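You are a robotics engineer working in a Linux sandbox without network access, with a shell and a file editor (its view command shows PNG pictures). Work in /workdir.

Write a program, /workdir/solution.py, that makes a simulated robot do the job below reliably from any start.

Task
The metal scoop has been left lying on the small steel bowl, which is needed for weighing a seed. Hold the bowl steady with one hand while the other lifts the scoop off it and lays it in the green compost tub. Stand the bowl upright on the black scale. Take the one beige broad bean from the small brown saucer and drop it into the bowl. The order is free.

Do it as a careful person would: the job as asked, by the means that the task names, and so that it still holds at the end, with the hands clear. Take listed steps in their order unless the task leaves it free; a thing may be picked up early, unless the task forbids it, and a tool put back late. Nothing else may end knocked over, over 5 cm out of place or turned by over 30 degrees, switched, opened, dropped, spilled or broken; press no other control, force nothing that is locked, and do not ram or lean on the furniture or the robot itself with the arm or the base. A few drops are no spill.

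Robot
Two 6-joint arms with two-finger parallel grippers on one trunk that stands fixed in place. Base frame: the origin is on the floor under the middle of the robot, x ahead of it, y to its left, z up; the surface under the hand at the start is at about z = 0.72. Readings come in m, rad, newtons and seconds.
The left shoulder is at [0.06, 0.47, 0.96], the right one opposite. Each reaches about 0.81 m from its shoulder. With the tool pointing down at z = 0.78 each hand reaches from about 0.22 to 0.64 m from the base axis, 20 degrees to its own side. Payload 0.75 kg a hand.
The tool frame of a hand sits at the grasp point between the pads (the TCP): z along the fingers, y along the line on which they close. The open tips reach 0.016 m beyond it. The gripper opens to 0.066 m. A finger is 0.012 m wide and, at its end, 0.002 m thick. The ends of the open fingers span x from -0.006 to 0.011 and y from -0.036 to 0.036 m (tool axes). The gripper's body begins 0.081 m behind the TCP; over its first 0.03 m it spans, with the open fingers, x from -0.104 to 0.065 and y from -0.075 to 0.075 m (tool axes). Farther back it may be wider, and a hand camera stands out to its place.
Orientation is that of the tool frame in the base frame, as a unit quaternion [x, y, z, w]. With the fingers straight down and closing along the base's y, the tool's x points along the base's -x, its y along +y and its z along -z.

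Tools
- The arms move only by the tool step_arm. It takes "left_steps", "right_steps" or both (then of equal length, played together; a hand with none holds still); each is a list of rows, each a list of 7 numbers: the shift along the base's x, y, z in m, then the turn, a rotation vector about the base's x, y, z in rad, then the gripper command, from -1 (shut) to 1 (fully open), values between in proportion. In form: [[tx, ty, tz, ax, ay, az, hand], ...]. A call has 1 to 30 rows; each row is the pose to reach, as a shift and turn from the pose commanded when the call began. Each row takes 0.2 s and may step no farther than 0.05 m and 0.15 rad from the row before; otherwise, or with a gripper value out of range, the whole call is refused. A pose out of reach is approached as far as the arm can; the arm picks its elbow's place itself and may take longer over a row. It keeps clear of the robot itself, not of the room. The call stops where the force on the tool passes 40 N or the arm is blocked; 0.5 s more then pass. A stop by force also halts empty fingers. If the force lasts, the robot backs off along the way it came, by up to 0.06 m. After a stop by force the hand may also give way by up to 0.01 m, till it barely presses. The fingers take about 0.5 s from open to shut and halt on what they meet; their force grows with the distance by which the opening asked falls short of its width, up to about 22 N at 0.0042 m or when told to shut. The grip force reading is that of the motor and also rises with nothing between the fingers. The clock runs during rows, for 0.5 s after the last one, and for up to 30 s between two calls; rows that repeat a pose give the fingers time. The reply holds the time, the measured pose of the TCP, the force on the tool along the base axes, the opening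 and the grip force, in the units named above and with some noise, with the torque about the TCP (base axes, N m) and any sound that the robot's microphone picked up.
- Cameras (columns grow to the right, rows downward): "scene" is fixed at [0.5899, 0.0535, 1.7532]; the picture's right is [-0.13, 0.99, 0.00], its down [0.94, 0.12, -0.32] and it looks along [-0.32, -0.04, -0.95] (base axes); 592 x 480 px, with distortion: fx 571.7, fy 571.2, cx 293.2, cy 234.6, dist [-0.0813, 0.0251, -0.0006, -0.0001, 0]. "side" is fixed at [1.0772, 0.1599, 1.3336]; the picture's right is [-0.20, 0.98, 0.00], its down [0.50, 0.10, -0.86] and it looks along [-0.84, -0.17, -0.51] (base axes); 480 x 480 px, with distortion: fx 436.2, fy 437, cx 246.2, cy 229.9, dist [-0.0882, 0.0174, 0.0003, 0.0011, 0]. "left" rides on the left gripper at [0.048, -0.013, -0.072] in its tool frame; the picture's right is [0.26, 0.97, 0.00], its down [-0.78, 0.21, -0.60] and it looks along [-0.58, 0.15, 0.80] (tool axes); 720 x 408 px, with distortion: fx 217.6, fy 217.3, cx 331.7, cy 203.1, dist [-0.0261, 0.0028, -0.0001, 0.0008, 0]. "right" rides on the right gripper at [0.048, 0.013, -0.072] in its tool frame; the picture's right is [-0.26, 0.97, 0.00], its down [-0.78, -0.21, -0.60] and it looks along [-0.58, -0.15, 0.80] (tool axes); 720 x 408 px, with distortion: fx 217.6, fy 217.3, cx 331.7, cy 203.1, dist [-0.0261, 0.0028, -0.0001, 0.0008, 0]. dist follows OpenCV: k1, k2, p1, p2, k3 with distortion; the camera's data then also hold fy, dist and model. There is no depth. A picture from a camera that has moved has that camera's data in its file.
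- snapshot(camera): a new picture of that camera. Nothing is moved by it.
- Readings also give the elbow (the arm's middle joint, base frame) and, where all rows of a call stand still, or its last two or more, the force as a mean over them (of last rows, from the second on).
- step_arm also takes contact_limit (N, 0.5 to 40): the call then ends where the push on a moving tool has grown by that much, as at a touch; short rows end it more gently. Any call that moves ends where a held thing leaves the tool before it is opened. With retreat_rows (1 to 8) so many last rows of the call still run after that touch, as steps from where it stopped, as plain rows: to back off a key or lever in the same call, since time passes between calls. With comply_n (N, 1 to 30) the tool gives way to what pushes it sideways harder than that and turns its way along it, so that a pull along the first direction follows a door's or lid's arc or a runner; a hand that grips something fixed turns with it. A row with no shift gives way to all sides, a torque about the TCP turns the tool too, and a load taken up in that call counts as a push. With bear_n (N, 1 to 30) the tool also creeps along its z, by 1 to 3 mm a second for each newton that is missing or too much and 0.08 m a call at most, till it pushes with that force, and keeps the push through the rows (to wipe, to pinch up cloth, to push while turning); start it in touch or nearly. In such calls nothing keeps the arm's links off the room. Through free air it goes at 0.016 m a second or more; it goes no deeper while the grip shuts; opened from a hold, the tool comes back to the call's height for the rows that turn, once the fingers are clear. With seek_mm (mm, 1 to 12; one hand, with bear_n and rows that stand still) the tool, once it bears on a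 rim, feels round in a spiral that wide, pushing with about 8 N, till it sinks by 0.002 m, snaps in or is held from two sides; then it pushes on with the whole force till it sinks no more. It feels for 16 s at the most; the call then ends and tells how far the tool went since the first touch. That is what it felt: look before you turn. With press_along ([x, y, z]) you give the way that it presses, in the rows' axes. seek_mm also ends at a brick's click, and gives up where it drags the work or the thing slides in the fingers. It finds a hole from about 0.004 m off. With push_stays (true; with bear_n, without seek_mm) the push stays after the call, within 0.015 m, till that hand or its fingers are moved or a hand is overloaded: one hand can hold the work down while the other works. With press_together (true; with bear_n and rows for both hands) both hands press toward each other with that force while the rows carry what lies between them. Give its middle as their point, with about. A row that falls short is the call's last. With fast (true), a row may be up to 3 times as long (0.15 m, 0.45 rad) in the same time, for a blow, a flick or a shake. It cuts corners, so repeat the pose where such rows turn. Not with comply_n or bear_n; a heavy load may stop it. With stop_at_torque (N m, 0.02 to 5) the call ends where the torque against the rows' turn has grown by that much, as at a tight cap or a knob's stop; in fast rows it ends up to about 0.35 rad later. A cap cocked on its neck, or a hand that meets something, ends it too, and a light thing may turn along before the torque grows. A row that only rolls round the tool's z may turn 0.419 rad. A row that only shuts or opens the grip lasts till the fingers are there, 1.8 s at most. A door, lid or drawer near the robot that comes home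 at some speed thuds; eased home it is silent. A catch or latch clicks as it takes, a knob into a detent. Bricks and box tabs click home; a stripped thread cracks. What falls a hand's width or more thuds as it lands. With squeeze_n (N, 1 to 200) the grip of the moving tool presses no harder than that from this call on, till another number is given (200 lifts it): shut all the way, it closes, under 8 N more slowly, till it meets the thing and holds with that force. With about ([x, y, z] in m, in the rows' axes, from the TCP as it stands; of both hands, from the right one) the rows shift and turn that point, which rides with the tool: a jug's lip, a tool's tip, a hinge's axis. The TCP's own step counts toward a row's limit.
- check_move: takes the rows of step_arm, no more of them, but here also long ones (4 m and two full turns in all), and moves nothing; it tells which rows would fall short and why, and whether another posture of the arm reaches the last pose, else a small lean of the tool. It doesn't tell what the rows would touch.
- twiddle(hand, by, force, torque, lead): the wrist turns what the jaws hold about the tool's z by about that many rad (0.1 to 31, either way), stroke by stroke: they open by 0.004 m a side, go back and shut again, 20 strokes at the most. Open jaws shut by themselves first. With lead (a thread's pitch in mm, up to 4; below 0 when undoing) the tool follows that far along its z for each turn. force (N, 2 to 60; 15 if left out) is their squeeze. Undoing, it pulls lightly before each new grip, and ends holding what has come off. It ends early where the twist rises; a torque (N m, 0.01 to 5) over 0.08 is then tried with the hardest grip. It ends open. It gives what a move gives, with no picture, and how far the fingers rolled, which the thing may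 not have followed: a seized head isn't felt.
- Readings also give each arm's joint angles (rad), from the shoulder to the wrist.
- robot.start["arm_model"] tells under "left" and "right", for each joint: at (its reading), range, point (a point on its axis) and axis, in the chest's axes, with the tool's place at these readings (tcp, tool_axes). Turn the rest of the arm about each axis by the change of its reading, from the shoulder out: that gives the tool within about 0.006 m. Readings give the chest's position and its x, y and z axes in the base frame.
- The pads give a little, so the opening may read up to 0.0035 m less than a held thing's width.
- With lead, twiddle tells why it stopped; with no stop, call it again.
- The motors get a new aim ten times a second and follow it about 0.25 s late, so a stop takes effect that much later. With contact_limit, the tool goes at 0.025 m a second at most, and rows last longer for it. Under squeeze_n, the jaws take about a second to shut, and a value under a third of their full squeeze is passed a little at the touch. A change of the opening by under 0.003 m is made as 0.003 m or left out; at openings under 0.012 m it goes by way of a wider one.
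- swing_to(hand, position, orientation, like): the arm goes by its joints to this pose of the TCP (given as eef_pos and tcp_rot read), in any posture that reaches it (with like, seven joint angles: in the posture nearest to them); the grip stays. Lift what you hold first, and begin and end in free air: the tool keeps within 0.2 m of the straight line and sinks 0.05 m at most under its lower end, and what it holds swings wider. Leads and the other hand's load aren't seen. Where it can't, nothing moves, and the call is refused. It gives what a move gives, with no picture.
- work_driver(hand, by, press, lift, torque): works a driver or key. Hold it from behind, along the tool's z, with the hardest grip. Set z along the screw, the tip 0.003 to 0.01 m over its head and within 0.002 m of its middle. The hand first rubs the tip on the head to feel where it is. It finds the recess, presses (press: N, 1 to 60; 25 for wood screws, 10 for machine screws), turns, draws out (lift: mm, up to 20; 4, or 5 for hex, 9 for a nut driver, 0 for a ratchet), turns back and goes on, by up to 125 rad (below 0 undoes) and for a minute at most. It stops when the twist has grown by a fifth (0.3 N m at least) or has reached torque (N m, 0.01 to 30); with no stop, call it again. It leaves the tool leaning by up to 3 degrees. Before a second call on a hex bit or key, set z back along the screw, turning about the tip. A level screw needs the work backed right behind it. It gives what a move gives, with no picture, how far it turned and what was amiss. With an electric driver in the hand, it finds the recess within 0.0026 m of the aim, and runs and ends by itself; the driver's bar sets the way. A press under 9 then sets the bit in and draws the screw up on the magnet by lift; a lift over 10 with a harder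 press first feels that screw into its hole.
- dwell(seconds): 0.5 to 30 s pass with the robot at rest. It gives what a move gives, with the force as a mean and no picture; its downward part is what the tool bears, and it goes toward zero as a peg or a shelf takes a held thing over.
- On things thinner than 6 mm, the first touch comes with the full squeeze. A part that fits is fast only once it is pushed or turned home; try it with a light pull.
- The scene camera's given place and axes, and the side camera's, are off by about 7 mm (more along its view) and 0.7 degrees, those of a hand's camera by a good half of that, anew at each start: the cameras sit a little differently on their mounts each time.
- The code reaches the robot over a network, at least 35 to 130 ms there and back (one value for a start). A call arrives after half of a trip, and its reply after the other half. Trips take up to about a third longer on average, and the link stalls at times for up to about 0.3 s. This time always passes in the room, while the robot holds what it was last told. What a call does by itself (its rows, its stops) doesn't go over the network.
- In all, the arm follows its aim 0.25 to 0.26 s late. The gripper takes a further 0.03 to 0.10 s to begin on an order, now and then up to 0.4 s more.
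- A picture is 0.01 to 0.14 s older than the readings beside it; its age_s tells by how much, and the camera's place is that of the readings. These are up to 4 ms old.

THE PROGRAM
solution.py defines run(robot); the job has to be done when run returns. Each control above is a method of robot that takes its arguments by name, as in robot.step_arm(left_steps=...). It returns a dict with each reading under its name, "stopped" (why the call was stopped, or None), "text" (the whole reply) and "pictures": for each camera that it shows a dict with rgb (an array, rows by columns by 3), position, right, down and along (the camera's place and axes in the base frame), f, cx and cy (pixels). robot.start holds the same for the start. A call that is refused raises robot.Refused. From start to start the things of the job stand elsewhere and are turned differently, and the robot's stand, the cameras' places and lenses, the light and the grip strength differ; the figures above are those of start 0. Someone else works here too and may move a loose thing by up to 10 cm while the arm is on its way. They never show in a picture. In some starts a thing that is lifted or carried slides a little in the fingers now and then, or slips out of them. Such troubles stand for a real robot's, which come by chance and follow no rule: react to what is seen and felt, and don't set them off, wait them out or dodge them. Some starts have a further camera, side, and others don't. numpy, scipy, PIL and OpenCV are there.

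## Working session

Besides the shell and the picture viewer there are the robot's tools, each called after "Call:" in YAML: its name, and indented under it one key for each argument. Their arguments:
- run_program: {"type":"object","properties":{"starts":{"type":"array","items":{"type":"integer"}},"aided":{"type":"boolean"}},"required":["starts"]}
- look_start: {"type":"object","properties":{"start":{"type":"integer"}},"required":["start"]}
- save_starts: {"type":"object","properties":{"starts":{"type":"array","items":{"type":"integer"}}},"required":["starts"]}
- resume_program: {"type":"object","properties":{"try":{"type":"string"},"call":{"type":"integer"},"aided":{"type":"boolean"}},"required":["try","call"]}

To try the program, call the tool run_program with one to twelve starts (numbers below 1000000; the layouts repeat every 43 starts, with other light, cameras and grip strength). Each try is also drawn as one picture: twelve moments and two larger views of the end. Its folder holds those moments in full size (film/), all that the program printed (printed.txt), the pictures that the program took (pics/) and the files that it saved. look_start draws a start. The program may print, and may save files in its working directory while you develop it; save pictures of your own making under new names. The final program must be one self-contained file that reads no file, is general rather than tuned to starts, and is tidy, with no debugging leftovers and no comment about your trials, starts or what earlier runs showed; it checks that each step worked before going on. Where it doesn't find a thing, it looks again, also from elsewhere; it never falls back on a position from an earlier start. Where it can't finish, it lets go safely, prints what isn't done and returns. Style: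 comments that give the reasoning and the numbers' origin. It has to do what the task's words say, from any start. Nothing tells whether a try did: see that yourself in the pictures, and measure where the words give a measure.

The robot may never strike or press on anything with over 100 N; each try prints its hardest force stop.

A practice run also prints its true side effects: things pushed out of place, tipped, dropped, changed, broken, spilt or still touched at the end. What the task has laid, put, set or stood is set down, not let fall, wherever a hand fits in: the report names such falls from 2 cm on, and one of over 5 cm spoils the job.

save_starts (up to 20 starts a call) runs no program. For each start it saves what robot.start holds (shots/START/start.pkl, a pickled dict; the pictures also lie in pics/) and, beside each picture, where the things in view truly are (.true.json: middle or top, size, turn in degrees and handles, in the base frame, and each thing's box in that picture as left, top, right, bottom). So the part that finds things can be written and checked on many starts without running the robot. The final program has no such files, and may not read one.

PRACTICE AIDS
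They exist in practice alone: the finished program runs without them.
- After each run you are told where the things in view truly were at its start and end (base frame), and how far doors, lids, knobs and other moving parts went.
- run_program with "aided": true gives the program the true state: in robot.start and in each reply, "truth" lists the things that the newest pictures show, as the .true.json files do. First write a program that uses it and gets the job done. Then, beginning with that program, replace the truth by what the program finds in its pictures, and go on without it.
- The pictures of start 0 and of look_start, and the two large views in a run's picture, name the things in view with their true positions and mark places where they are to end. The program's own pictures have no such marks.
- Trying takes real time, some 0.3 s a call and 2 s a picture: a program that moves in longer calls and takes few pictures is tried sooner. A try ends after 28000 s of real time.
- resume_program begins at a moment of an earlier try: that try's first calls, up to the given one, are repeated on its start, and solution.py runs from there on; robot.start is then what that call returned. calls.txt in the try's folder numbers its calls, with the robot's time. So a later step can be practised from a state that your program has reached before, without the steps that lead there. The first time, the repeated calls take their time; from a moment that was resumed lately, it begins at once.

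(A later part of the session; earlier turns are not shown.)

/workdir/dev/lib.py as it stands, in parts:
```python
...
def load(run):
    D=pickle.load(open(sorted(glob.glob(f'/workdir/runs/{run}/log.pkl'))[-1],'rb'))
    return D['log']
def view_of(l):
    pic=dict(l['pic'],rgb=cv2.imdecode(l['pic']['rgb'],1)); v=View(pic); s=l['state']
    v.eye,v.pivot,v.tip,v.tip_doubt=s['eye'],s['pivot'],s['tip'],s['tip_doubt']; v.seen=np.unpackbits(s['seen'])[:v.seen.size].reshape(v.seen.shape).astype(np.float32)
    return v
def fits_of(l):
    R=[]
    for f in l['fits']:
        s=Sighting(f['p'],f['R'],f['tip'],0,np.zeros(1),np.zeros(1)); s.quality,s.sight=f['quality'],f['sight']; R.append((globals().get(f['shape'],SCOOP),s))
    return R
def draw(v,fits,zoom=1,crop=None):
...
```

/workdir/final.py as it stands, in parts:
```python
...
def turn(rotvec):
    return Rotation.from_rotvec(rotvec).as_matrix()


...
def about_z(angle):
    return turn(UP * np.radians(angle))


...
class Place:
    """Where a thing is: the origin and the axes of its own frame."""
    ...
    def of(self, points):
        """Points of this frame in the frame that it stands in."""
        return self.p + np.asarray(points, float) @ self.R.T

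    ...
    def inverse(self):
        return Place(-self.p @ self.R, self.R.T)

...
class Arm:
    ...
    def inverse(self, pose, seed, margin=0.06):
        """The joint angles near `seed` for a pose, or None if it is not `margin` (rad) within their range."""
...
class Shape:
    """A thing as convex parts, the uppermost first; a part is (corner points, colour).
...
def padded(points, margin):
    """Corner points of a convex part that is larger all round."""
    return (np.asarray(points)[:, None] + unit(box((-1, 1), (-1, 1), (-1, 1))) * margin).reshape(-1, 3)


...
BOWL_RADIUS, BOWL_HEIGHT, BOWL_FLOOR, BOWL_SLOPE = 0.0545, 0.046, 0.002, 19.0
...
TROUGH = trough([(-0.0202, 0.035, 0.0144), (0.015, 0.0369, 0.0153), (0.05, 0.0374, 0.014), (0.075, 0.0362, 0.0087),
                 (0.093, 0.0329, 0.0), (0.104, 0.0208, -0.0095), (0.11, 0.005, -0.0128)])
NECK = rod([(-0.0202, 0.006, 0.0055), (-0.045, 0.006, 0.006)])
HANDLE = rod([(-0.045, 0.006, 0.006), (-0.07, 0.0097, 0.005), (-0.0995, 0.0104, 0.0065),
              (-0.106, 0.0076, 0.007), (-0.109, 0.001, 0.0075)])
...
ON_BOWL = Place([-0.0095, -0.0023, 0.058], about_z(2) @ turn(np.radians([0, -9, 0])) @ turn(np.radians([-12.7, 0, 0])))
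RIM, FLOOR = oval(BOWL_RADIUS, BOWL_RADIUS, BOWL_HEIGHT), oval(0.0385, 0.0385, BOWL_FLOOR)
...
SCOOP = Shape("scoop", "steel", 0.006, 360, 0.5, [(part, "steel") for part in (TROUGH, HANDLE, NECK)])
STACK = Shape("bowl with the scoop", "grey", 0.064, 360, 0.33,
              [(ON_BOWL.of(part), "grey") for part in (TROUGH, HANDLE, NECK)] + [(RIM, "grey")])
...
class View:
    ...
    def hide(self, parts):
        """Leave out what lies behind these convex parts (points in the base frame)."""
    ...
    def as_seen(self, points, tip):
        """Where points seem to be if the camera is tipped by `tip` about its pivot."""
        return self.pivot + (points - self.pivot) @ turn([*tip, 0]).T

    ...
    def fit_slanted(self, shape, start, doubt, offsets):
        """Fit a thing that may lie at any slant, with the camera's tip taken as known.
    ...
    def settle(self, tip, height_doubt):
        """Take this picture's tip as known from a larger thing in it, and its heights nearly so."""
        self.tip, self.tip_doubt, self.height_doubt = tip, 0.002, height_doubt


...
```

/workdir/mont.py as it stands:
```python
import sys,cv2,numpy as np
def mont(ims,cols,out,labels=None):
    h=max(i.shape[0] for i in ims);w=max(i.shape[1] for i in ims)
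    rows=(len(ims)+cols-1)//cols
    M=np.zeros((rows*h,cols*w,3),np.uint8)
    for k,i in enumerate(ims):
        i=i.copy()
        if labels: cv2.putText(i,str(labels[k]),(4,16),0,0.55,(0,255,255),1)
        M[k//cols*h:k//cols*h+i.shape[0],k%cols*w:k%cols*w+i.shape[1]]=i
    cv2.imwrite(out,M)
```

View /workdir/runs/033_start92/film.png

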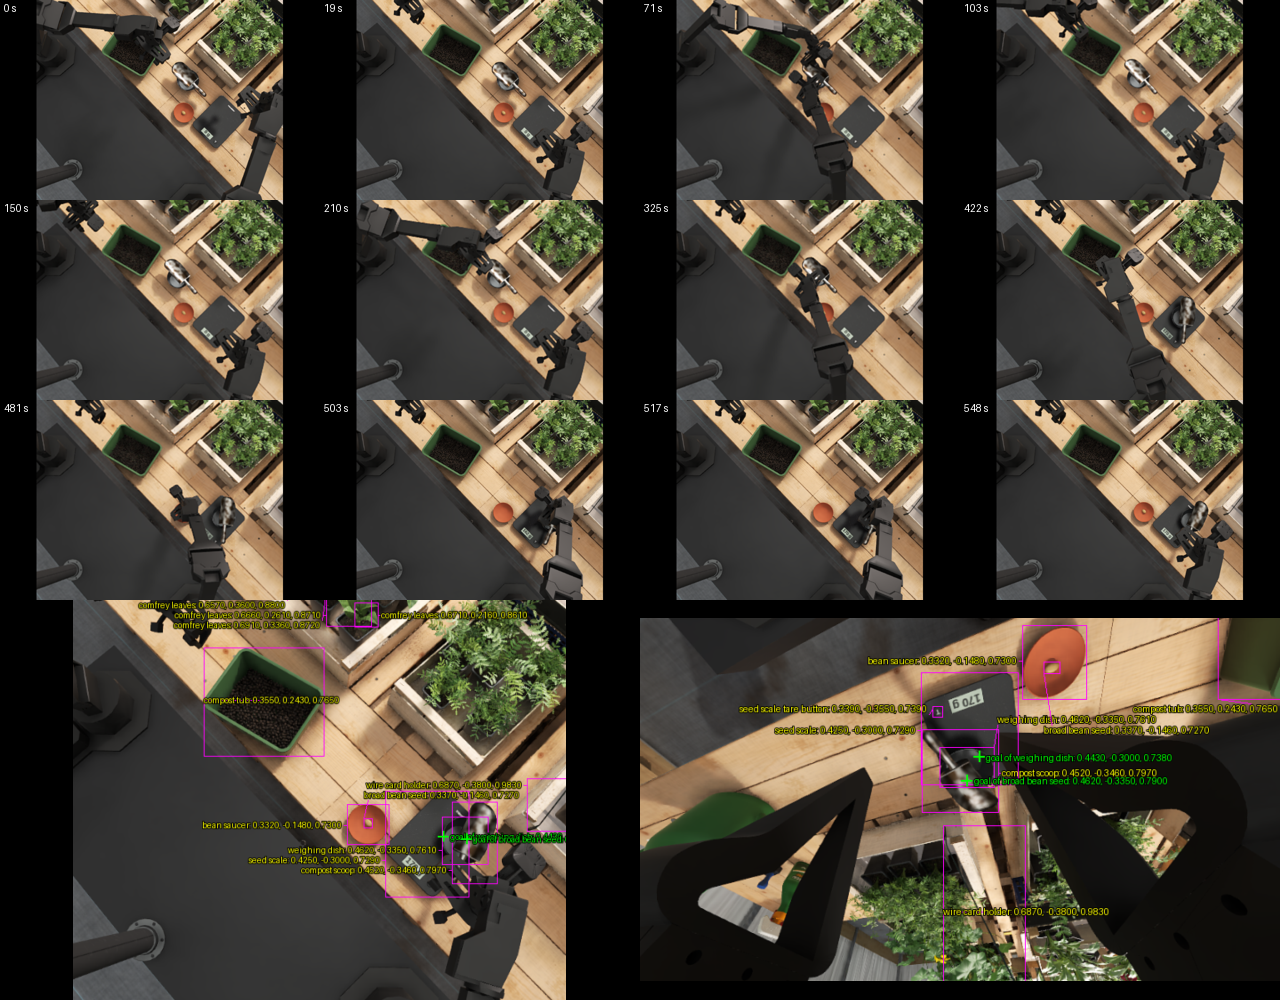

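```bash
cd /workdir && for f in $(grep -l -E "TROUBLE.*(scoop|injected)" runs/0[123]*/out.txt); do echo "== $f"; awk '/TROUBLE/{t=1; print; getline; getline; print substr($0,1,110); next} t&&/look right/{l=$1} t&&/STACK/&&l{print l,$0; l=""} t&&/held scoop/{print; getline; print substr($0,1,150)}' $f | head -14 | cut -c1-170; done 2>/dev/null | head -150; grep -l "scoop" runs/0[23]*/printed.txt | xargs grep -H "move_scoop" | cut -c1-140
```

```text
== runs/013_start5/out.txt
TROUBLE the left arm was stopped: stopped in row 8 (left hand): the held thing left the tool; the commanded pose is now the measured one
     dish [452. -48. 744.] y-87 t2 | scoop [377. 231. 824.] y-141 t9 | scale [ 425. -300.  729.] y-90 t0 | tub
TROUBLE the bowl with the scoop is not where it was
     dish [452. -48. 744.] y-87 t2 | scoop [377. 231. 824.] y-141 t9 | scale [ 425. -300.  729.] y-90 t0 | tub
TROUBLE the bowl with the scoop is not where it was
     dish [452. -48. 744.] y-87 t2 | scoop [377. 231. 824.] y-141 t9 | scale [ 425. -300.  729.] y-90 t0 | tub
== runs/014_start7/out.txt
TROUBLE injected slip
     dish [402.   2. 745.] y-88 t3 | scoop [438. 177. 808.] y-83 t89 | scale [ 375. -250.  729.] y-90 t0 | tub
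[26]      STACK [396.   -5.3 718.5] yaw 71 tip [ 1.4 -2.6] q 0.36 s 0.92 off [-8.  -7.3 -1.5] trueyaw -89.0
TROUBLE the fingers shut beside the scoop
     dish [412.  -1. 743.] y-96 t0 | scoop [437. 178. 807.] y-83 t87 | scale [ 375. -250.  729.] y-90 t0 | tub
[36]      STACK [402.7  -7.5 717.9] yaw 79 tip [ 1.  -3.1] q 0.36 s 0.92 off [-10.3  -6.5  -2.1] trueyaw -98.0
TROUBLE the scoop is not to be seen
     dish [413.  -1. 743.] y-98 t0 | scoop [436. 178. 807.] y-84 t85 | scale [ 375. -250.  729.] y-90 t0 | tub
[43]      STACK [404.7  -7.6 717.2] yaw 81 tip [ 1.1 -2.8] q 0.35 s 0.92 off [-8.3 -6.6 -2.8] trueyaw -98.0
TROUBLE the scoop is not to be seen
     dish [413.  -1. 743.] y-98 t0 | scoop [436. 178. 807.] y-84 t84 | scale [ 375. -250.  729.] y-90 t0 | tub
== runs/014_start8/out.txt
TROUBLE injected slip
     dish [403. -49. 743.] y-89 t1 | scoop [415. -53. 780.] y-96 t26 | scale [ 375. -300.  729.] y-90 t0 | tub
[24]      STACK [425.1 -50.8 711.6] yaw 83 tip [-0.9 -1. ] q 0.44 s 0.92 off [22.1 -1.8 -8.4] trueyaw -89.0
[26]      STACK [428.9 -37.2 714.1] yaw 85 tip [ 0.1 -0.9] q 0.33 s 0.82 off [25.9 11.8 -5.9] trueyaw -89.0
TROUBLE the bowl with the scoop is not where it was
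     dish [403. -49. 743.] y-89 t0 | scoop [415. -54. 780.] y-96 t26 | scale [ 375. -300.  729.] y-90 t0 | tub
[31]      STACK [429.9 -54.1 714.6] yaw 84 tip [-0.3  0.4] q 0.43 s 0.92 off [26.9 -5.1 -5.4] trueyaw -89.0
[33]      STACK [436.5 -38.3 716.6] yaw 82 tip [1.9 0.5] q 0.31 s 0.85 off [33.5 10.7 -3.4] trueyaw -89.0
TROUBLE the bowl with the scoop is not where it was
     dish [403. -49. 743.] y-89 t0 | scoop [415. -54. 780.] y-96 t26 | scale [ 375. -300.  729.] y-90 t0 | tub
[38]      STACK [435.  -57.1 715.2] yaw 84 tip [0.5 1.6] q 0.43 s 0.92 off [32.  -8.1 -4.8] trueyaw -89.0
[40]      STACK [441.3 -41.5 716.1] yaw 81 tip [3.7 1.1] q 0.34 s 0.85 off [38.3  7.5 -3.9] trueyaw -89.0
TROUBLE the bowl with the scoop is not where it was
     dish [403. -49. 743.] y-89 t0 | scoop [415. -54. 780.] y-96 t26 | scale [ 375. -300.  729.] y-90 t0 | tub
== runs/014_start9/out.txt
TROUBLE injected slip
     dish [403. -49. 744.] y-89 t2 | scoop [384. 204. 794.] y-91 t23 | scale [ 375. -300.  729.] y-90 t0 | tub
[26]      STACK [393.9 -48.8 721.4] yaw 72 tip [0.1 1. ] q 0.35 s 0.97 off [-9.1 -0.8  1.4] trueyaw -89.0
TROUBLE the scoop is not to be seen
     dish [403. -48. 743.] y-89 t0 | scoop [387. 206. 793.] y-93 t22 | scale [ 375. -300.  729.] y-90 t0 | tub
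[35]      STACK [392.5 -49.  720.7] yaw 73 tip [0.2 0.6] q 0.35 s 0.97 off [-10.5  -1.    0.7] trueyaw -89.0
 [41] held scoop left shift [-6.3  4.8 10.3] cq 0.32
     gap 14.2 | dish [403. -48. 743.] y-89 t0 | scoop [393. 205. 793.] y-92 t23 | bean [ 280. -150.  727.] y-90 t0 | thought [391.1 202.2 784.6] y91 p
TROUBLE the left hand meets nothing on its way down
     dish [403. -48. 743.] y-89 t0 | scoop [357. 252. 762.] y-104 t12 | scale [ 375. -300.  729.] y-90 t0 | tu
TROUBLE the left hand meets nothing on its way down
     dish [403. -48. 743.] y-89 t0 | scoop [358. 252. 762.] y-105 t12 | scale [ 375. -300.  729.] y-90 t0 | tu
== runs/016_start20/out.txt
TROUBLE the scoop does not lie in the tub
     dish [354.   1. 744.] y-90 t2 | scoop [252. 298. 799.] y-154 t25 | scale [ 325. -250.  729.] y-90 t0 | tu
[43]      STACK [360.2   9.6 721.1] yaw 76 tip [-0.7 -1.3] q 0.34 s 0.91 off [5.2 8.6 1.1] trueyaw -91.0
 [49] held scoop left shift [-5.6  1.1 17.5] cq 0.39
     gap 10.6 | dish [355.   1. 743.] y-91 t0 | scoop [263. 302. 789.] y-157 t21 | bean [ 230. -100.  727.] y-90 t0 | thought [273.3 311.4 750.5] y22 
TROUBLE the left hand does not reach [0.3 0.3 0.9]
     dish [355.   1. 743.] y-91 t0 | scoop [263. 302. 944.] y-157 t21 | scale [ 325. -250.  729.] y-90 t0 | tu
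TROUBLE the left hand does not reach [0.3 0.3 0.9]
     dish [355.   1. 743.] y-91 t0 | scoop [263. 302. 944.] y-157 t21 | scale [ 325. -250.  729.] y-90 t0 | tu
TROUBLE the left hand does not reach [0.3 0.3 0.9]
     dish [355.   1. 743.] y-91 t0 | scoop [263. 302. 944.] y-157 t21 | scale [ 325. -250.  729.] y-90 t0 | tu
== runs/016_start22/out.txt
TROUBLE a fingertip has met the scoop
     dish [402. -50. 744.] y-90 t1 | scoop [401. -59. 779.] y-88 t8 | scale [ 375. -300.  729.] y-90 t0 | tub 
 [22] held scoop left shift [-3.7  1.7 -1. ] cq 0.58
     gap 3.4 | dish [402. -50. 743.] y-90 t0 | scoop [398. -60. 778.] y-90 t12 | bean [ 280. -150.  727.] y-90 t0 | thought [410.  -57.3 779.5] y100 p
== runs/017_start10/out.txt
TROUBLE injected slip
     dish [ 442. -162.  743.] y-77 t0 | scoop [338. 313. 762.] y-130 t10 | scale [ 425. -300.  729.] y-90 t0 |
TROUBLE injected slip
     dish [ 448. -301.  761.] y-122 t0 | scoop [338. 313. 762.] y-130 t10 | scale [ 425. -300.  729.] y-90 t0 
TROUBLE the bean is not where it was
     dish [ 448. -301.  761.] y-122 t0 | scoop [338. 313. 762.] y-130 t10 | scale [ 425. -300.  729.] y-90 t0 
TROUBLE the bean is not where it was
     dish [ 448. -301.  761.] y-122 t0 | scoop [338. 313. 762.] y-130 t10 | scale [ 425. -300.  729.] y-90 t0 
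TROUBLE the bean is not where it was
     dish [ 448. -301.  761.] y-122 t0 | scoop [338. 313. 762.] y-130 t10 | scale [ 425. -300.  729.] y-90 t0 
== runs/017_start4/out.txt
TROUBLE injected slip
     dish [437. -31. 743.] y-89 t0 | scoop [441. -37. 779.] y-93 t9 | scale [ 425. -300.  729.] y-90 t0 | tub 
[26]      STACK [446.5 -32.9 722.1] yaw 85 tip [3.3 1.7] q 0.51 s 0.90 off [ 9.5 -1.9  2.1] trueyaw -89.0
[28]      STACK [433.8 -34.2 724. ] yaw 85 tip [2.4 0.3] q 0.43 s 0.80 off [-3.2 -3.2  4. ] trueyaw -89.0
[29]      STACK [432.3 -33.9 721.6] yaw 87 tip [ 3.4 -0.6] q 0.47 s 0.72 off [-4.7 -2.9  1.6] trueyaw -89.0
[30]      STACK [434.7 -32.8 719.4] yaw 89 tip [ 3.6 -0.8] q 0.47 s 0.67 off [-2.3 -1.8 -0.6] trueyaw -89.0
[31]      STACK [438.4 -27.9 713.6] yaw 90 tip [ 3.8 -0.7] q 0.47 s 0.66 off [ 1.4  3.1 -6.4] trueyaw -89.0
 [40] held scoop left shift [-0.3  2.2  4.9] cq 0.58
     gap 4.5 | dish [424. -13. 743.] y-86 t0 | scoop [433. -26. 778.] y-94 t14 | bean [ 330. -150.  727.] y-90 t0 | thought [441.7 -39.  767.5] y87 pi
== runs/017_start7/out.txt
TROUBLE injected slip
     dish [402.   1. 744.] y-89 t2 | scoop [396. 203. 796.] y-92 t23 | scale [ 375. -250.  729.] y-90 t0 | tub
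[28]      STACK [398.1  -4.  716.2] yaw 22 tip [ 0.5 -2.4] q 0.36 s 0.92 off [-5.9 -4.  -3.8] trueyaw -90.0
 [34] held scoop left shift [ 1.1 -2.9 -6.5] cq 0.69
     gap 15.0 | dish [404.   0. 743.] y-90 t0 | scoop [394. 204. 795.] y-91 t23 | bean [ 280. -100.  727.] y-90 t0 | thought [397.5 202.  795.3] y87 p
== runs/017_start8/out.txt
TROUBLE injected slip
     dish [406. -45. 743.] y-94 t0 | scoop [348. 236. 761.] y-60 t9 | scale [ 375. -300.  729.] y-90 t0 | tub 
TROUBLE the bowl is not where it was
     dish [403.  24. 743.] y-94 t0 | scoop [348. 236. 761.] y-60 t9 | scale [ 375. -300.  729.] y-90 t0 | tub 
TROUBLE injected slip
     dish [ 403. -298.  761.] y-141 t0 | scoop [348. 237. 761.] y-60 t10 | scale [ 375. -300.  729.] y-90 t0 |
== runs/017_start9/out.txt
TROUBLE injected slip
     dish [ 398. -299.  761.] y-134 t0 | scoop [346. 252. 763.] y-106 t11 | scale [ 375. -300.  729.] y-90 t0 
TROUBLE the bean is not to be seen
     dish [ 398. -299.  761.] y-134 t0 | scoop [346. 252. 763.] y-106 t11 | scale [ 375. -300.  729.] y-90 t0 
TROUBLE the bean is not to be seen
     dish [ 398. -299.  761.] y-134 t0 | scoop [346. 252. 763.] y-106 t11 | scale [ 375. -300.  729.] y-90 t0 
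TROUBLE the bean is not to be seen
     dish [ 398. -299.  761.] y-134 t0 | scoop [346. 252. 763.] y-106 t11 | scale [ 375. -300.  729.] y-90 t0 
== runs/019_start10/out.txt
TROUBLE injected slip
     dish [ 443. -154.  743.] y-74 t0 | scoop [337. 315. 762.] y-127 t11 | scale [ 425. -300.  729.] y-90 t0 |
TROUBLE the right hand does not reach [ 0.4 -0.1  0.8]
     dish [ 443. -154.  743.] y-74 t0 | scoop [337. 315. 762.] y-127 t11 | scale [ 425. -300.  729.] y-90 t0 |
TROUBLE injected slip
     dish [ 448. -299.  761.] y-118 t0 | scoop [337. 315. 762.] y-127 t11 | scale [ 425. -300.  729.] y-90 t0 
TROUBLE the bean is not where it was
     dish [ 448. -299.  761.] y-118 t0 | scoop [337. 315. 762.] y-127 t11 | scale [ 425. -300.  729.] y-90 t0 
== runs/019_start9/out.txt
TROUBLE injected slip
     dish [ 396. -299.  761.] y-135 t0 | scoop [349. 253. 763.] y-101 t12 | scale [ 375. -300.  729.] y-90 t0 
TROUBLE the bean is not where it was
     dish [ 354. -287.  761.] y-135 t0 | scoop [349. 253. 763.] y-101 t12 | scale [ 375. -300.  729.] y-90 t0 
TROUBLE the bean is not where it was
     dish [ 354. -287.  761.] y-135 t0 | scoop [349. 253. 763.] y-101 t12 | scale [ 375. -300.  729.] y-90 t0 
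TROUBLE the bean is not where it was
     dish [ 352. -295.  761.] y-134 t0 | scoop [349. 253. 763.] y-101 t12 | scale [ 375. -300.  729.] y-90 t0 
== runs/020_start9/out.txt
TROUBLE injected slip
     dish [ 399. -298.  761.] y-135 t0 | scoop [349. 252. 762.] y-107 t14 | scale [ 375. -300.  729.] y-90 t0 
== runs/033_start9031/out.txt
TROUBLE injected miss
     dish [452.  51. 744.] y-88 t2 | scoop [454.  40. 779.] y-88 t9 | scale [ 425. -200.  729.] y-90 t0 | tub 
[22]      STACK [430.8  67.8 721.8] yaw 96 tip [-0.1 -3.5] q 0.48 s 0.66 off [-23.2  17.8   1.8] trueyaw -87.0
[24]      STACK [441.7  61.3 722.4] yaw 95 tip [-0.2 -4.1] q 0.50 s 0.79 off [-12.3  11.3   2.4] trueyaw -87.0
[25]      STACK [445.4  60.  721.2] yaw 95 tip [-0.1 -4.2] q 0.51 s 0.68 off [-8.6 10.   1.2] trueyaw -87.0
[26]      STACK [448.4  59.1 720.7] yaw 96 tip [-0.2 -3.9] q 0.49 s 0.65 off [-5.6  9.1  0.7] trueyaw -87.0
[27]      STACK [447.8  59.  721.5] yaw 97 tip [ 0.7 -3.8] q 0.47 s 0.69 off [-6.2  9.   1.5] trueyaw -87.0
 [34] held scoop left shift [-7.6  3.3  4.9] cq 0.55
     gap 2.7 | dish [453.  51. 743.] y-87 t0 | scoop [457.  40. 778.] y-92 t17 | bean [330. -50. 727.] y-90 t0 | thought [463.4  30.6 769.2] y91 pitch
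== runs/033_start92/out.txt
TROUBLE injected miss
     dish [428.  -8. 744.] y-87 t2 | scoop [427. -20. 779.] y-88 t9 | scale [ 425. -300.  729.] y-90 t0 | tub 
[23]      STACK [424.1 -10.2 723.5] yaw 94 tip [-0.7 -1.3] q 0.44 s 0.90 off [-4.9 -2.2  3.5] trueyaw -88.0
TROUBLE the scoop is not where it was
     dish [429.  -8. 743.] y-88 t0 | scoop [437. -20. 779.] y-94 t23 | scale [ 425. -300.  729.] y-90 t0 | tub
[33]      STACK [423.  -10.6 723.5] yaw 94 tip [-0.8 -1.4] q 0.43 s 0.91 off [-6.  -2.6  3.5] trueyaw -88.0
TROUBLE the left hand finds no posture for [ 0.5 -0.1  0.8]
     dish [429.  -8. 743.] y-88 t0 | scoop [437. -20. 779.] y-94 t23 | scale [ 425. -300.  729.] y-90 t0 | tub
[43]      STACK [424.4  -9.1 722.5] yaw 94 tip [-1.1 -1.2] q 0.43 s 0.91 off [-4.6 -1.1  2.5] trueyaw -88.0
TROUBLE the scoop is not where it was
     dish [429.  -8. 743.] y-88 t0 | scoop [437. -20. 779.] y-94 t23 | scale [ 425. -300.  729.] y-90 t0 | tub
runs/022_start88/printed.txt:move_scoop: a fingertip has met the scoop
runs/025_start41/printed.txt:move_scoop: the scoop does not lie in the tub
runs/031_start9031/printed.txt:move_scoop: the bowl with the scoop is not where it was
runs/031_start9031/printed.txt:move_scoop: the bowl with the scoop is not where it was
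runs/031_start9031/printed.txt:move_scoop: the bowl with the scoop is not where it was
runs/031_start9031/printed.txt:move_scoop: the bowl with the scoop is not where it was
runs/033_start9031/printed.txt:move_scoop: injected miss
runs/033_start92/printed.txt:move_scoop: injected miss
runs/033_start92/printed.txt:move_scoop: the scoop is not where it was
runs/033_start92/printed.txt:move_scoop: the left hand finds no posture for [ 0.5 -0.1  0.8]
runs/033_start92/printed.txt:move_scoop: the scoop is not where it was
```

```bash
cd /workdir && cat > /tmp/s.py <<'EOF'
exec(open('/workdir/dev/lib.py').read())
L=load('033_start92')
ims=[draw(view_of(L[i]),fits_of(L[i])[:1],1) for i in (26,24)]+[draw(view_of(L[i]),fits_of(L[i])[:1],3,(720,408)) for i in (7,23)]
cv2.imwrite('/tmp/v.png',np.vstack([np.hstack(ims[:2]),np.hstack(ims[2:])]))
EOF
python /tmp/s.py; sed -n 14,46p runs/033_start92/out.txt | cut -c1-200 | sed 's/way \[.*\] q/q/'
```

```text
     SCALE [ 426.3 -301.7  706.9] yaw 0 tip [0. 0.] q 0.77 s 0.78 off [  1.3  -1.7 -13.1] trueyaw -90.0
  r t=15 to [ 376.3 -301.7 1020. ] err [-0.7 -1.4 -2.9] deg [-0.2  0.3  0. ] q [0.49, 0.01, 1.71, -0.0, 1.44, 0.49] Fz -4.9 gap 65.9
 [5] look right shift [-6.2  1.3  2.3] cq 0.67
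     SCALE [ 426.5 -306.8  711.6] yaw 3 tip [0.2 0.8] q 0.81 s 0.97 off [ 1.5 -6.8 -8.4] trueyaw -90.0
  r t=19 to [ 290. -350. 1050.] err [-0.5 -0.2  1.4] deg [ 0.   0.  -0.1] q [0.48, -0.33, 1.94, 0.0, 1.53, 0.48] Fz 4.3 gap 65.9
 [6] look scene
     STACK [453.6 -52.1 718.5] yaw 90 tip [0. 0.] q 0.58 s 1.00 off [-1.4 -2.1 -1.5] trueyaw -90.0
  r t=22 to [ 378.2  -83.  1020. ] err [ 0.6  1.  -8.3] deg [-0.2 -0.3  0. ] q [0.89, 0.53, 0.97, -0.01, 1.65, 0.88] Fz -9.9 gap 65.9
 [7] look right shift [-6.2  1.2  2.4] cq 0.66
     STACK [461.4 -57.9 715.8] yaw 94 tip [0.3 1.5] q 0.58 s 0.92 off [ 6.4 -7.9 -4.2] trueyaw -90.0
 [8] to bowl right shift [-6.2  1.2  2.4] cq 0.66
     gap 65.9 | dish [455. -50. 743.] y-90 t0 | scoop [455. -59. 778.] y-89 t9 | bean [ 330. -150.  727.] y-90 t0
  r t=30 to [374.3 -95.1 872.5] err [-2.4 -1.7 -2. ] deg [-0.6  1.9  0.3] q [0.87, 0.36, 1.8, 0.02, 0.6, -0.83] Fz 6.6 gap 18.9
 [9] look right shift [-6.2  1.2  2.5] cq 0.67
     STACK [456.2 -49.  713.2] yaw 95 tip [-1.4 -0. ] q 0.51 s 0.80 off [ 1.2  1.  -6.8] trueyaw -90.0
  r t=34 to [383.9 -66.7 815. ] err [0.6 1.6 3.2] deg [ 0.6  0.1 -0. ] q [0.92, 0.53, 1.71, -0.12, 0.48, -0.69] Fz 3.5 gap 18.9
 [10] look right shift [-6.3  1.2  2.5] cq 0.66
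     STACK [456.3 -48.9 711.6] yaw 95 tip [-2.  -2.1] q 0.54 s 0.69 off [ 1.3  1.1 -8.4] trueyaw -90.0
  r t=38 to [392.8 -58.  783. ] err [-0.2  0.6 -0.5] deg [0.3 0.1 0.4] q [0.92, 0.64, 1.68, -0.21, 0.41, -0.62] Fz 5.3 gap 18.9
 [11] look right shift [-6.3  1.2  2.5] cq 0.64
     STACK [458.2 -49.3 712.3] yaw 96 tip [-1.9 -2.4] q 0.51 s 0.63 off [ 3.2  0.7 -7.7] trueyaw -90.0
   miss [ 1.9  2.2 26.2]
    feel 5:0.4/6N 10:-0.4/4N 16:-0.4/4N 21:-0.6/5N 26:-0.5/6N
 [12] at bowl right shift [-6.3  1.2  2.5] cq 0.64
     gap 18.9 | dish [455. -50. 743.] y-90 t0 | scoop [457. -59. 778.] y-89 t10 | bean [ 330. -150.  727.] y-90 t0
 [13] held bowl right shift [-6.3  1.2  2.5] cq 0.64
     gap 1.9 | dish [453. -49. 744.] y-88 t2 | scoop [456. -59. 780.] y-89 t9 | bean [ 330. -150.  727.] y-90 t0 | thought [460.5 -50.8 714. ] y96 pitch 0
  l t=53 to [491.6  32.9 893.3] err [ -1.6   4.6 -13.9] deg [ 0.9  2.  -0.4] q [0.62, 0.76, 1.14, 0.69, 0.95, -1.14] Fz 0.6 gap 25.9
 [14] look left shift [-8.5  3.3 13.6] cq 0.48
     STACK [459.4 -65.7 713.5] yaw 89 tip [2.2 0.7] q 0.51 s 0.73 off [  6.4 -16.7  -5.5] trueyaw -88.0
   miss [ 2.  45.4]
  r t=59 to [378.6 -13.8 759.5] err [ 1.1  1.  -0.9] deg [-0.  -0.4 -0.1] q [1.01, 0.76, 1.53, -0.31, 0.44, -0.47] Fz 5.7 gap 1.9
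 [15] at bowl right shift [-6.3  1.2  2.5] cq 0.64
```

View /tmp/v.png

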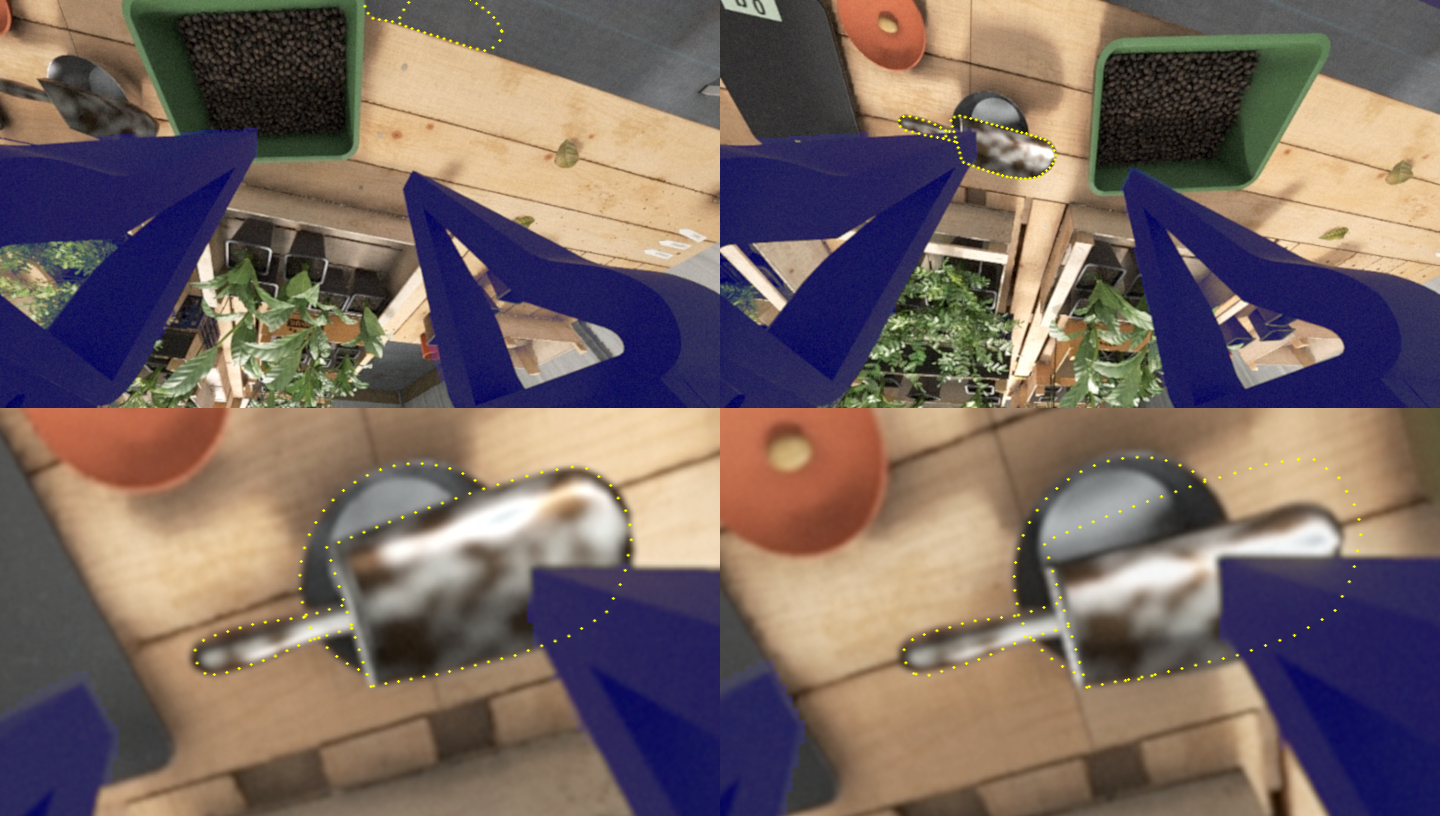

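```bash
cd /workdir && for f in runs/0[123]*/printed.txt; do if ! grep -q FAULT $f; then grep -H -E "between the fingers|left the tool|shut beside|has met" $f | head -2 | cut -c6-190; fi; done; ls -d runs/0[123]*_start* | wc -l; cat runs/031_start9033/printed.txt runs/031_start9037/printed.txt
```

```text
010_start25/printed.txt:TROUBLE the fingers shut beside the bowl's rim
013_start13/printed.txt:clear_bowl: the left arm was stopped: stopped in row 13 (left hand): the held thing left the tool; the commanded pose is now the measured one
013_start14/printed.txt:clear_bowl: the left arm was stopped: stopped in row 13 (left hand): the held thing left the tool; the commanded pose is now the measured one
013_start5/printed.txt:clear_bowl: the left arm was stopped: stopped in row 8 (left hand): the held thing left the tool; the commanded pose is now the measured one
016_start22/printed.txt:move_scoop: a fingertip has met the scoop
022_start88/printed.txt:move_scoop: a fingertip has met the scoop
022_start98/printed.txt:move_bean: the right arm was stopped: stopped in row 6 (right hand): the held thing left the tool; the commanded pose is now the measured one
026_start1001/printed.txt:move_bean: the right arm was stopped: stopped in row 8 (right hand): the held thing left the tool; the commanded pose is now the measured one
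031_start9033/printed.txt:move_bowl: the right arm was stopped: stopped in row 8 (right hand): the held thing left the tool; the commanded pose is now the measured one
031_start9037/printed.txt:move_bowl: the right arm was stopped: stopped in row 12 (right hand): the held thing left the tool; the commanded pose is now the measured one
115
move_bowl: the right arm was stopped: stopped in row 8 (right hand): the held thing left the tool; the commanded pose is now the measured one
Done.
move_bowl: the right arm was stopped: stopped in row 12 (right hand): the held thing left the tool; the commanded pose is now the measured one
Done.
```

View /workdir/runs/031_start9033/film.png

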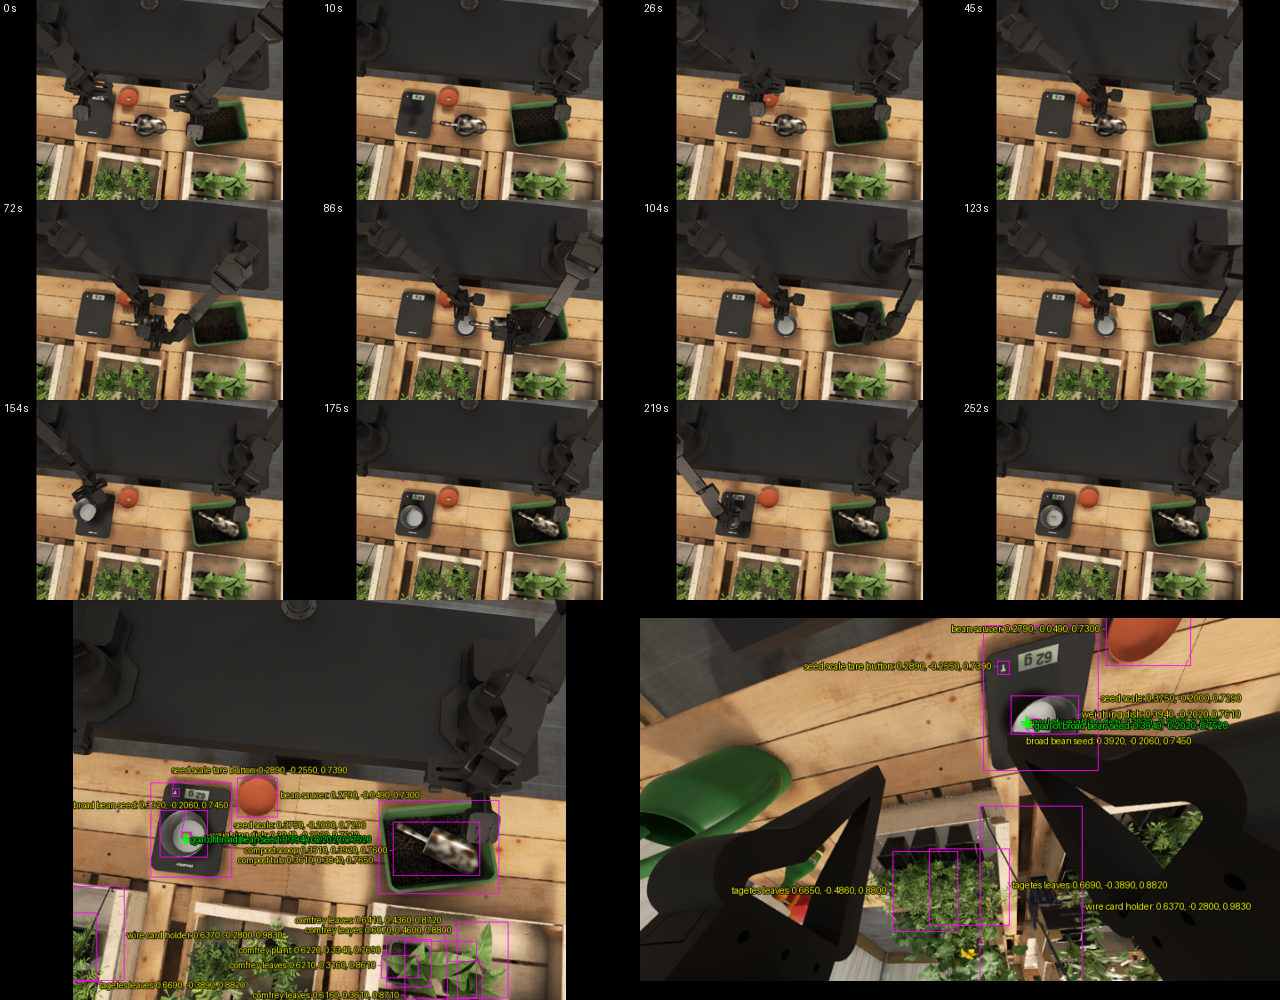

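View /workdir/runs/031_start9037/film.png

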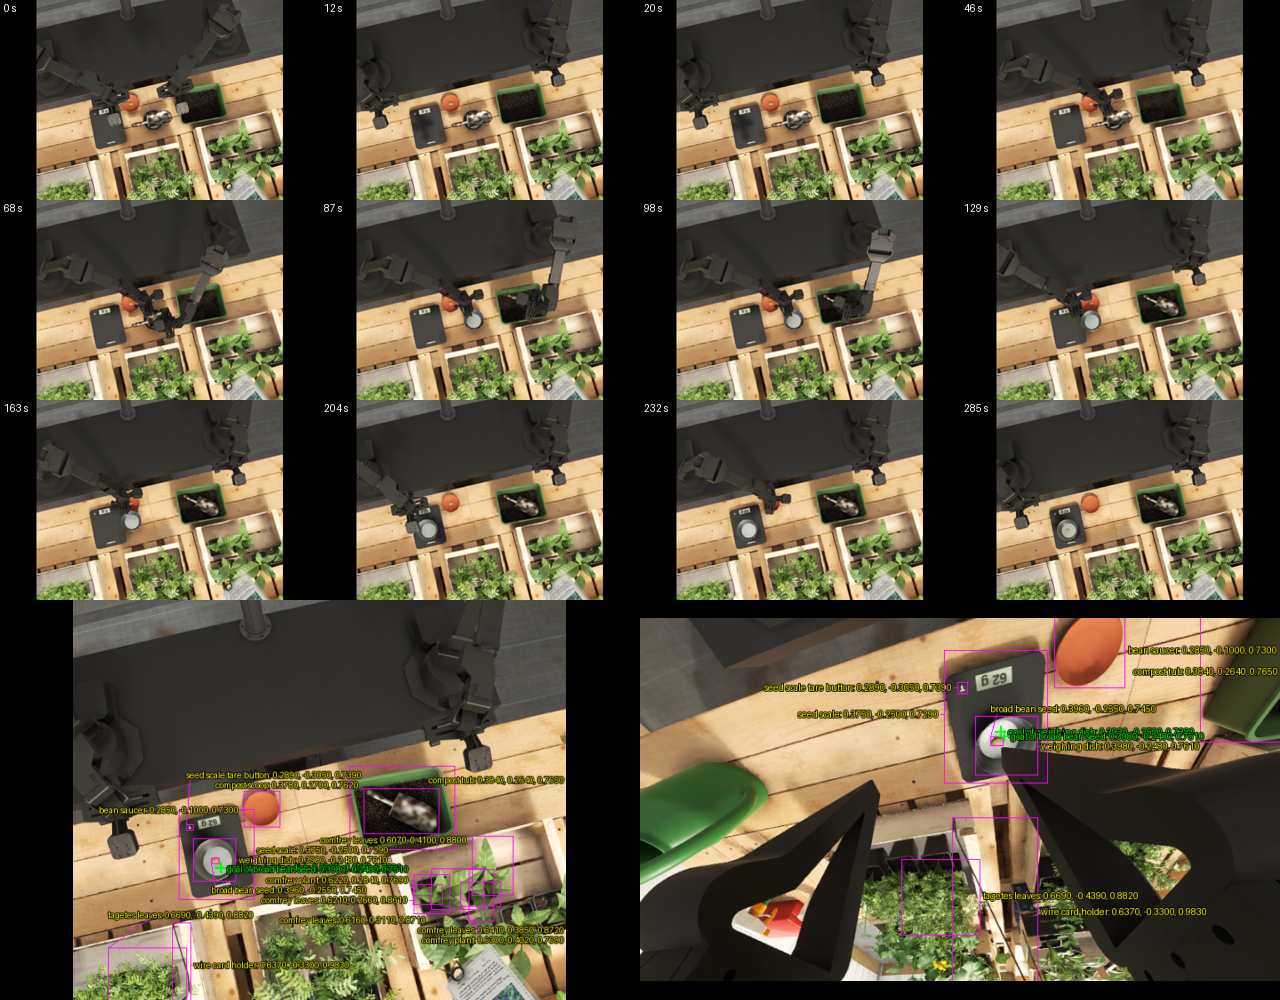

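```bash
cd /workdir && cat > dev/w7.py <<'EOF'
exec(open('/workdir/dev/lib.py').read())
FOUND=lambda *a:None
def stacked(lie):
    return Shape(STACK.name,"grey",0.064,360,0.33,[(lie.of(p),"grey") for p in (TROUGH,HANDLE,NECK)]+[(RIM,"grey")])
GRIP=Shape('h','grey',0,360,0,[(HANDLE,'grey')])
RING=Shape('r','grey',BOWL_HEIGHT,0,0,[(RIM,'grey')])
S=[('014_start8',24),('014_start8',31),('017_start4',26),('033_start92',23),('033_start92',33),('033_start9031',22),('033_start92',7),('033_start9031',7),('014_start7',26),('014_start9',26),('016_start20',43),('017_start7',28)]
ims=[]; cache={}
for run,i in S:
    L=cache.setdefault(run,None) or load(run); cache[run]=L; l=L[i]; v=view_of(l)
    st=[f for s,f in fits_of(l)][0]; st=v.best(STACK,[st],st)
    d,s=l['truth']['weighing dish'],l['truth']['compost scoop']
    v.settle(st.tip,0.002)
    best=None
    for roll in (-25,0,25):
        start=st@ON_BOWL@Place([0,0,0],turn([np.radians(roll),0,0]))
        f=v.fit_slanted(SCOOP,start,np.array([.02,.02,.003,.15,.5,.3]),(6.,3.,1.5))
        if best is None or f.score>best.score: best=f
    sc=best
    h=v.fit_slanted(GRIP,sc,np.array([.002,.002,.002,.02,.02,.02]),(1.5,))
    v2=view_of(l); v2.settle(st.tip,.002); v2.hide([v2.as_seen(padded(sc.of(p),0.002),st.tip) for p in (TROUGH,HANDLE,NECK)])
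    b=v2.best(RING,[st]); base=Place(b.p,about_z(sc.yaw-2)); lie=base.inverse()@sc
    sh=stacked(lie); v3=view_of(l); g=v3.best(sh,[base],base)
    print(run,i,'stack q %.2f scoop q %.2f s %.2f handle %.2f ring %.2f/%.2f new %.2f'%(st.quality,sc.quality,sc.sight,h.quality,b.quality,b.sight,g.quality),'rel',(sc.p-b.p)*1000,'true',(np.array(s['centre'])-[*d['centre'][:2],.72])*1000,'pitch,roll',np.degrees(np.arcsin(sc.R[2,:2])),'yaw %.0f true %.0f t%s'%(sc.yaw,s['yaw']+180,s['tilt']))
    ims.append(draw(v3,[(sh,g)],2,(360,280)))
cv2.imwrite('/tmp/v.png',np.vstack([np.hstack(ims[k:k+4]) for k in (0,4,8)]))
EOF
python dev/w7.py
```

```text
014_start8 24 stack q 0.44 scoop q 0.54 s 0.90 handle 0.53 ring 0.53/0.50 new 0.53 rel [16.7 -8.5 58.1] true [12. -5. 60.] pitch,roll [ 9.8 14.9] yaw 83 true 84 t26
014_start8 31 stack q 0.43 scoop q 0.54 s 0.90 handle 0.52 ring 0.55/0.49 new 0.54 rel [13.  -8.6 57.7] true [12. -5. 60.] pitch,roll [11.7 15.4] yaw 84 true 84 t26
017_start4 26 stack q 0.51 scoop q 0.54 s 0.88 handle 0.53 ring 0.77/0.43 new 0.60 rel [  5.8 -10.6  57.9] true [ 5. -7. 58.] pitch,roll [11.9 -7.3] yaw 88 true 88 t9
033_start92 23 stack q 0.44 scoop q 0.53 s 0.87 handle 0.53 ring 0.67/0.39 new 0.57 rel [  8.1 -18.3  58.3] true [  8. -12.  59.] pitch,roll [19.1 23.8] yaw 94 true 86 t23
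033_start92 33 stack q 0.43 scoop q 0.55 s 0.88 handle 0.53 ring 0.71/0.39 new 0.59 rel [  7.7 -19.4  57.6] true [  8. -12.  59.] pitch,roll [21.  23.3] yaw 95 true 86 t23
033_start9031 22 stack q 0.48 scoop q 0.50 s 0.63 handle 0.56 ring 0.73/0.45 new 0.56 rel [ 8.8 -9.1 57.8] true [  6. -10.  58.] pitch,roll [ 8.4 10.3] yaw 92 true 92 t9
033_start92 7 stack q 0.58 scoop q 0.55 s 0.89 handle 0.56 ring 0.71/0.39 new 0.59 rel [  4.4 -11.5  57.6] true [ 0. -9. 58.] pitch,roll [  8.2 -11.9] yaw 96 true 91 t9
033_start9031 7 stack q 0.54 scoop q 0.49 s 0.73 handle 0.58 ring 0.75/0.42 new 0.54 rel [ 3.8 -9.2 58. ] true [ 0. -9. 58.] pitch,roll [9.7 9.3] yaw 93 true 91 t9
014_start7 26 stack q 0.35 scoop q 0.24 s 0.92 handle 0.18 ring 0.81/0.29 new 0.37 rel [ -6.5 -25.6  58.7] true [ 33. 175.  87.] pitch,roll [12.  5.] yaw 78 true 97 t88
014_start9 26 stack q 0.35 scoop q 0.24 s 1.00 handle 0.21 ring 0.81/0.30 new 0.37 rel [ -4.8 -24.8  58.1] true [-19. 252.  74.] pitch,roll [9.  9.2] yaw 78 true 89 t22
016_start20 43 stack q 0.34 scoop q 0.27 s 0.90 handle 0.22 ring 0.67/0.28 new 0.37 rel [-10.4 -28.2  57. ] true [-103.  296.   79.] pitch,roll [  7.2 -41.4] yaw 85 true 25 t25
017_start7 28 stack q 0.36 scoop q 0.33 s 0.97 handle 0.12 ring 0.78/0.29 new 0.47 rel [-24.1 -12.6  57.5] true [ -9. 203.  75.] pitch,roll [-19.   -2.5] yaw 33 true 88 t23
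```

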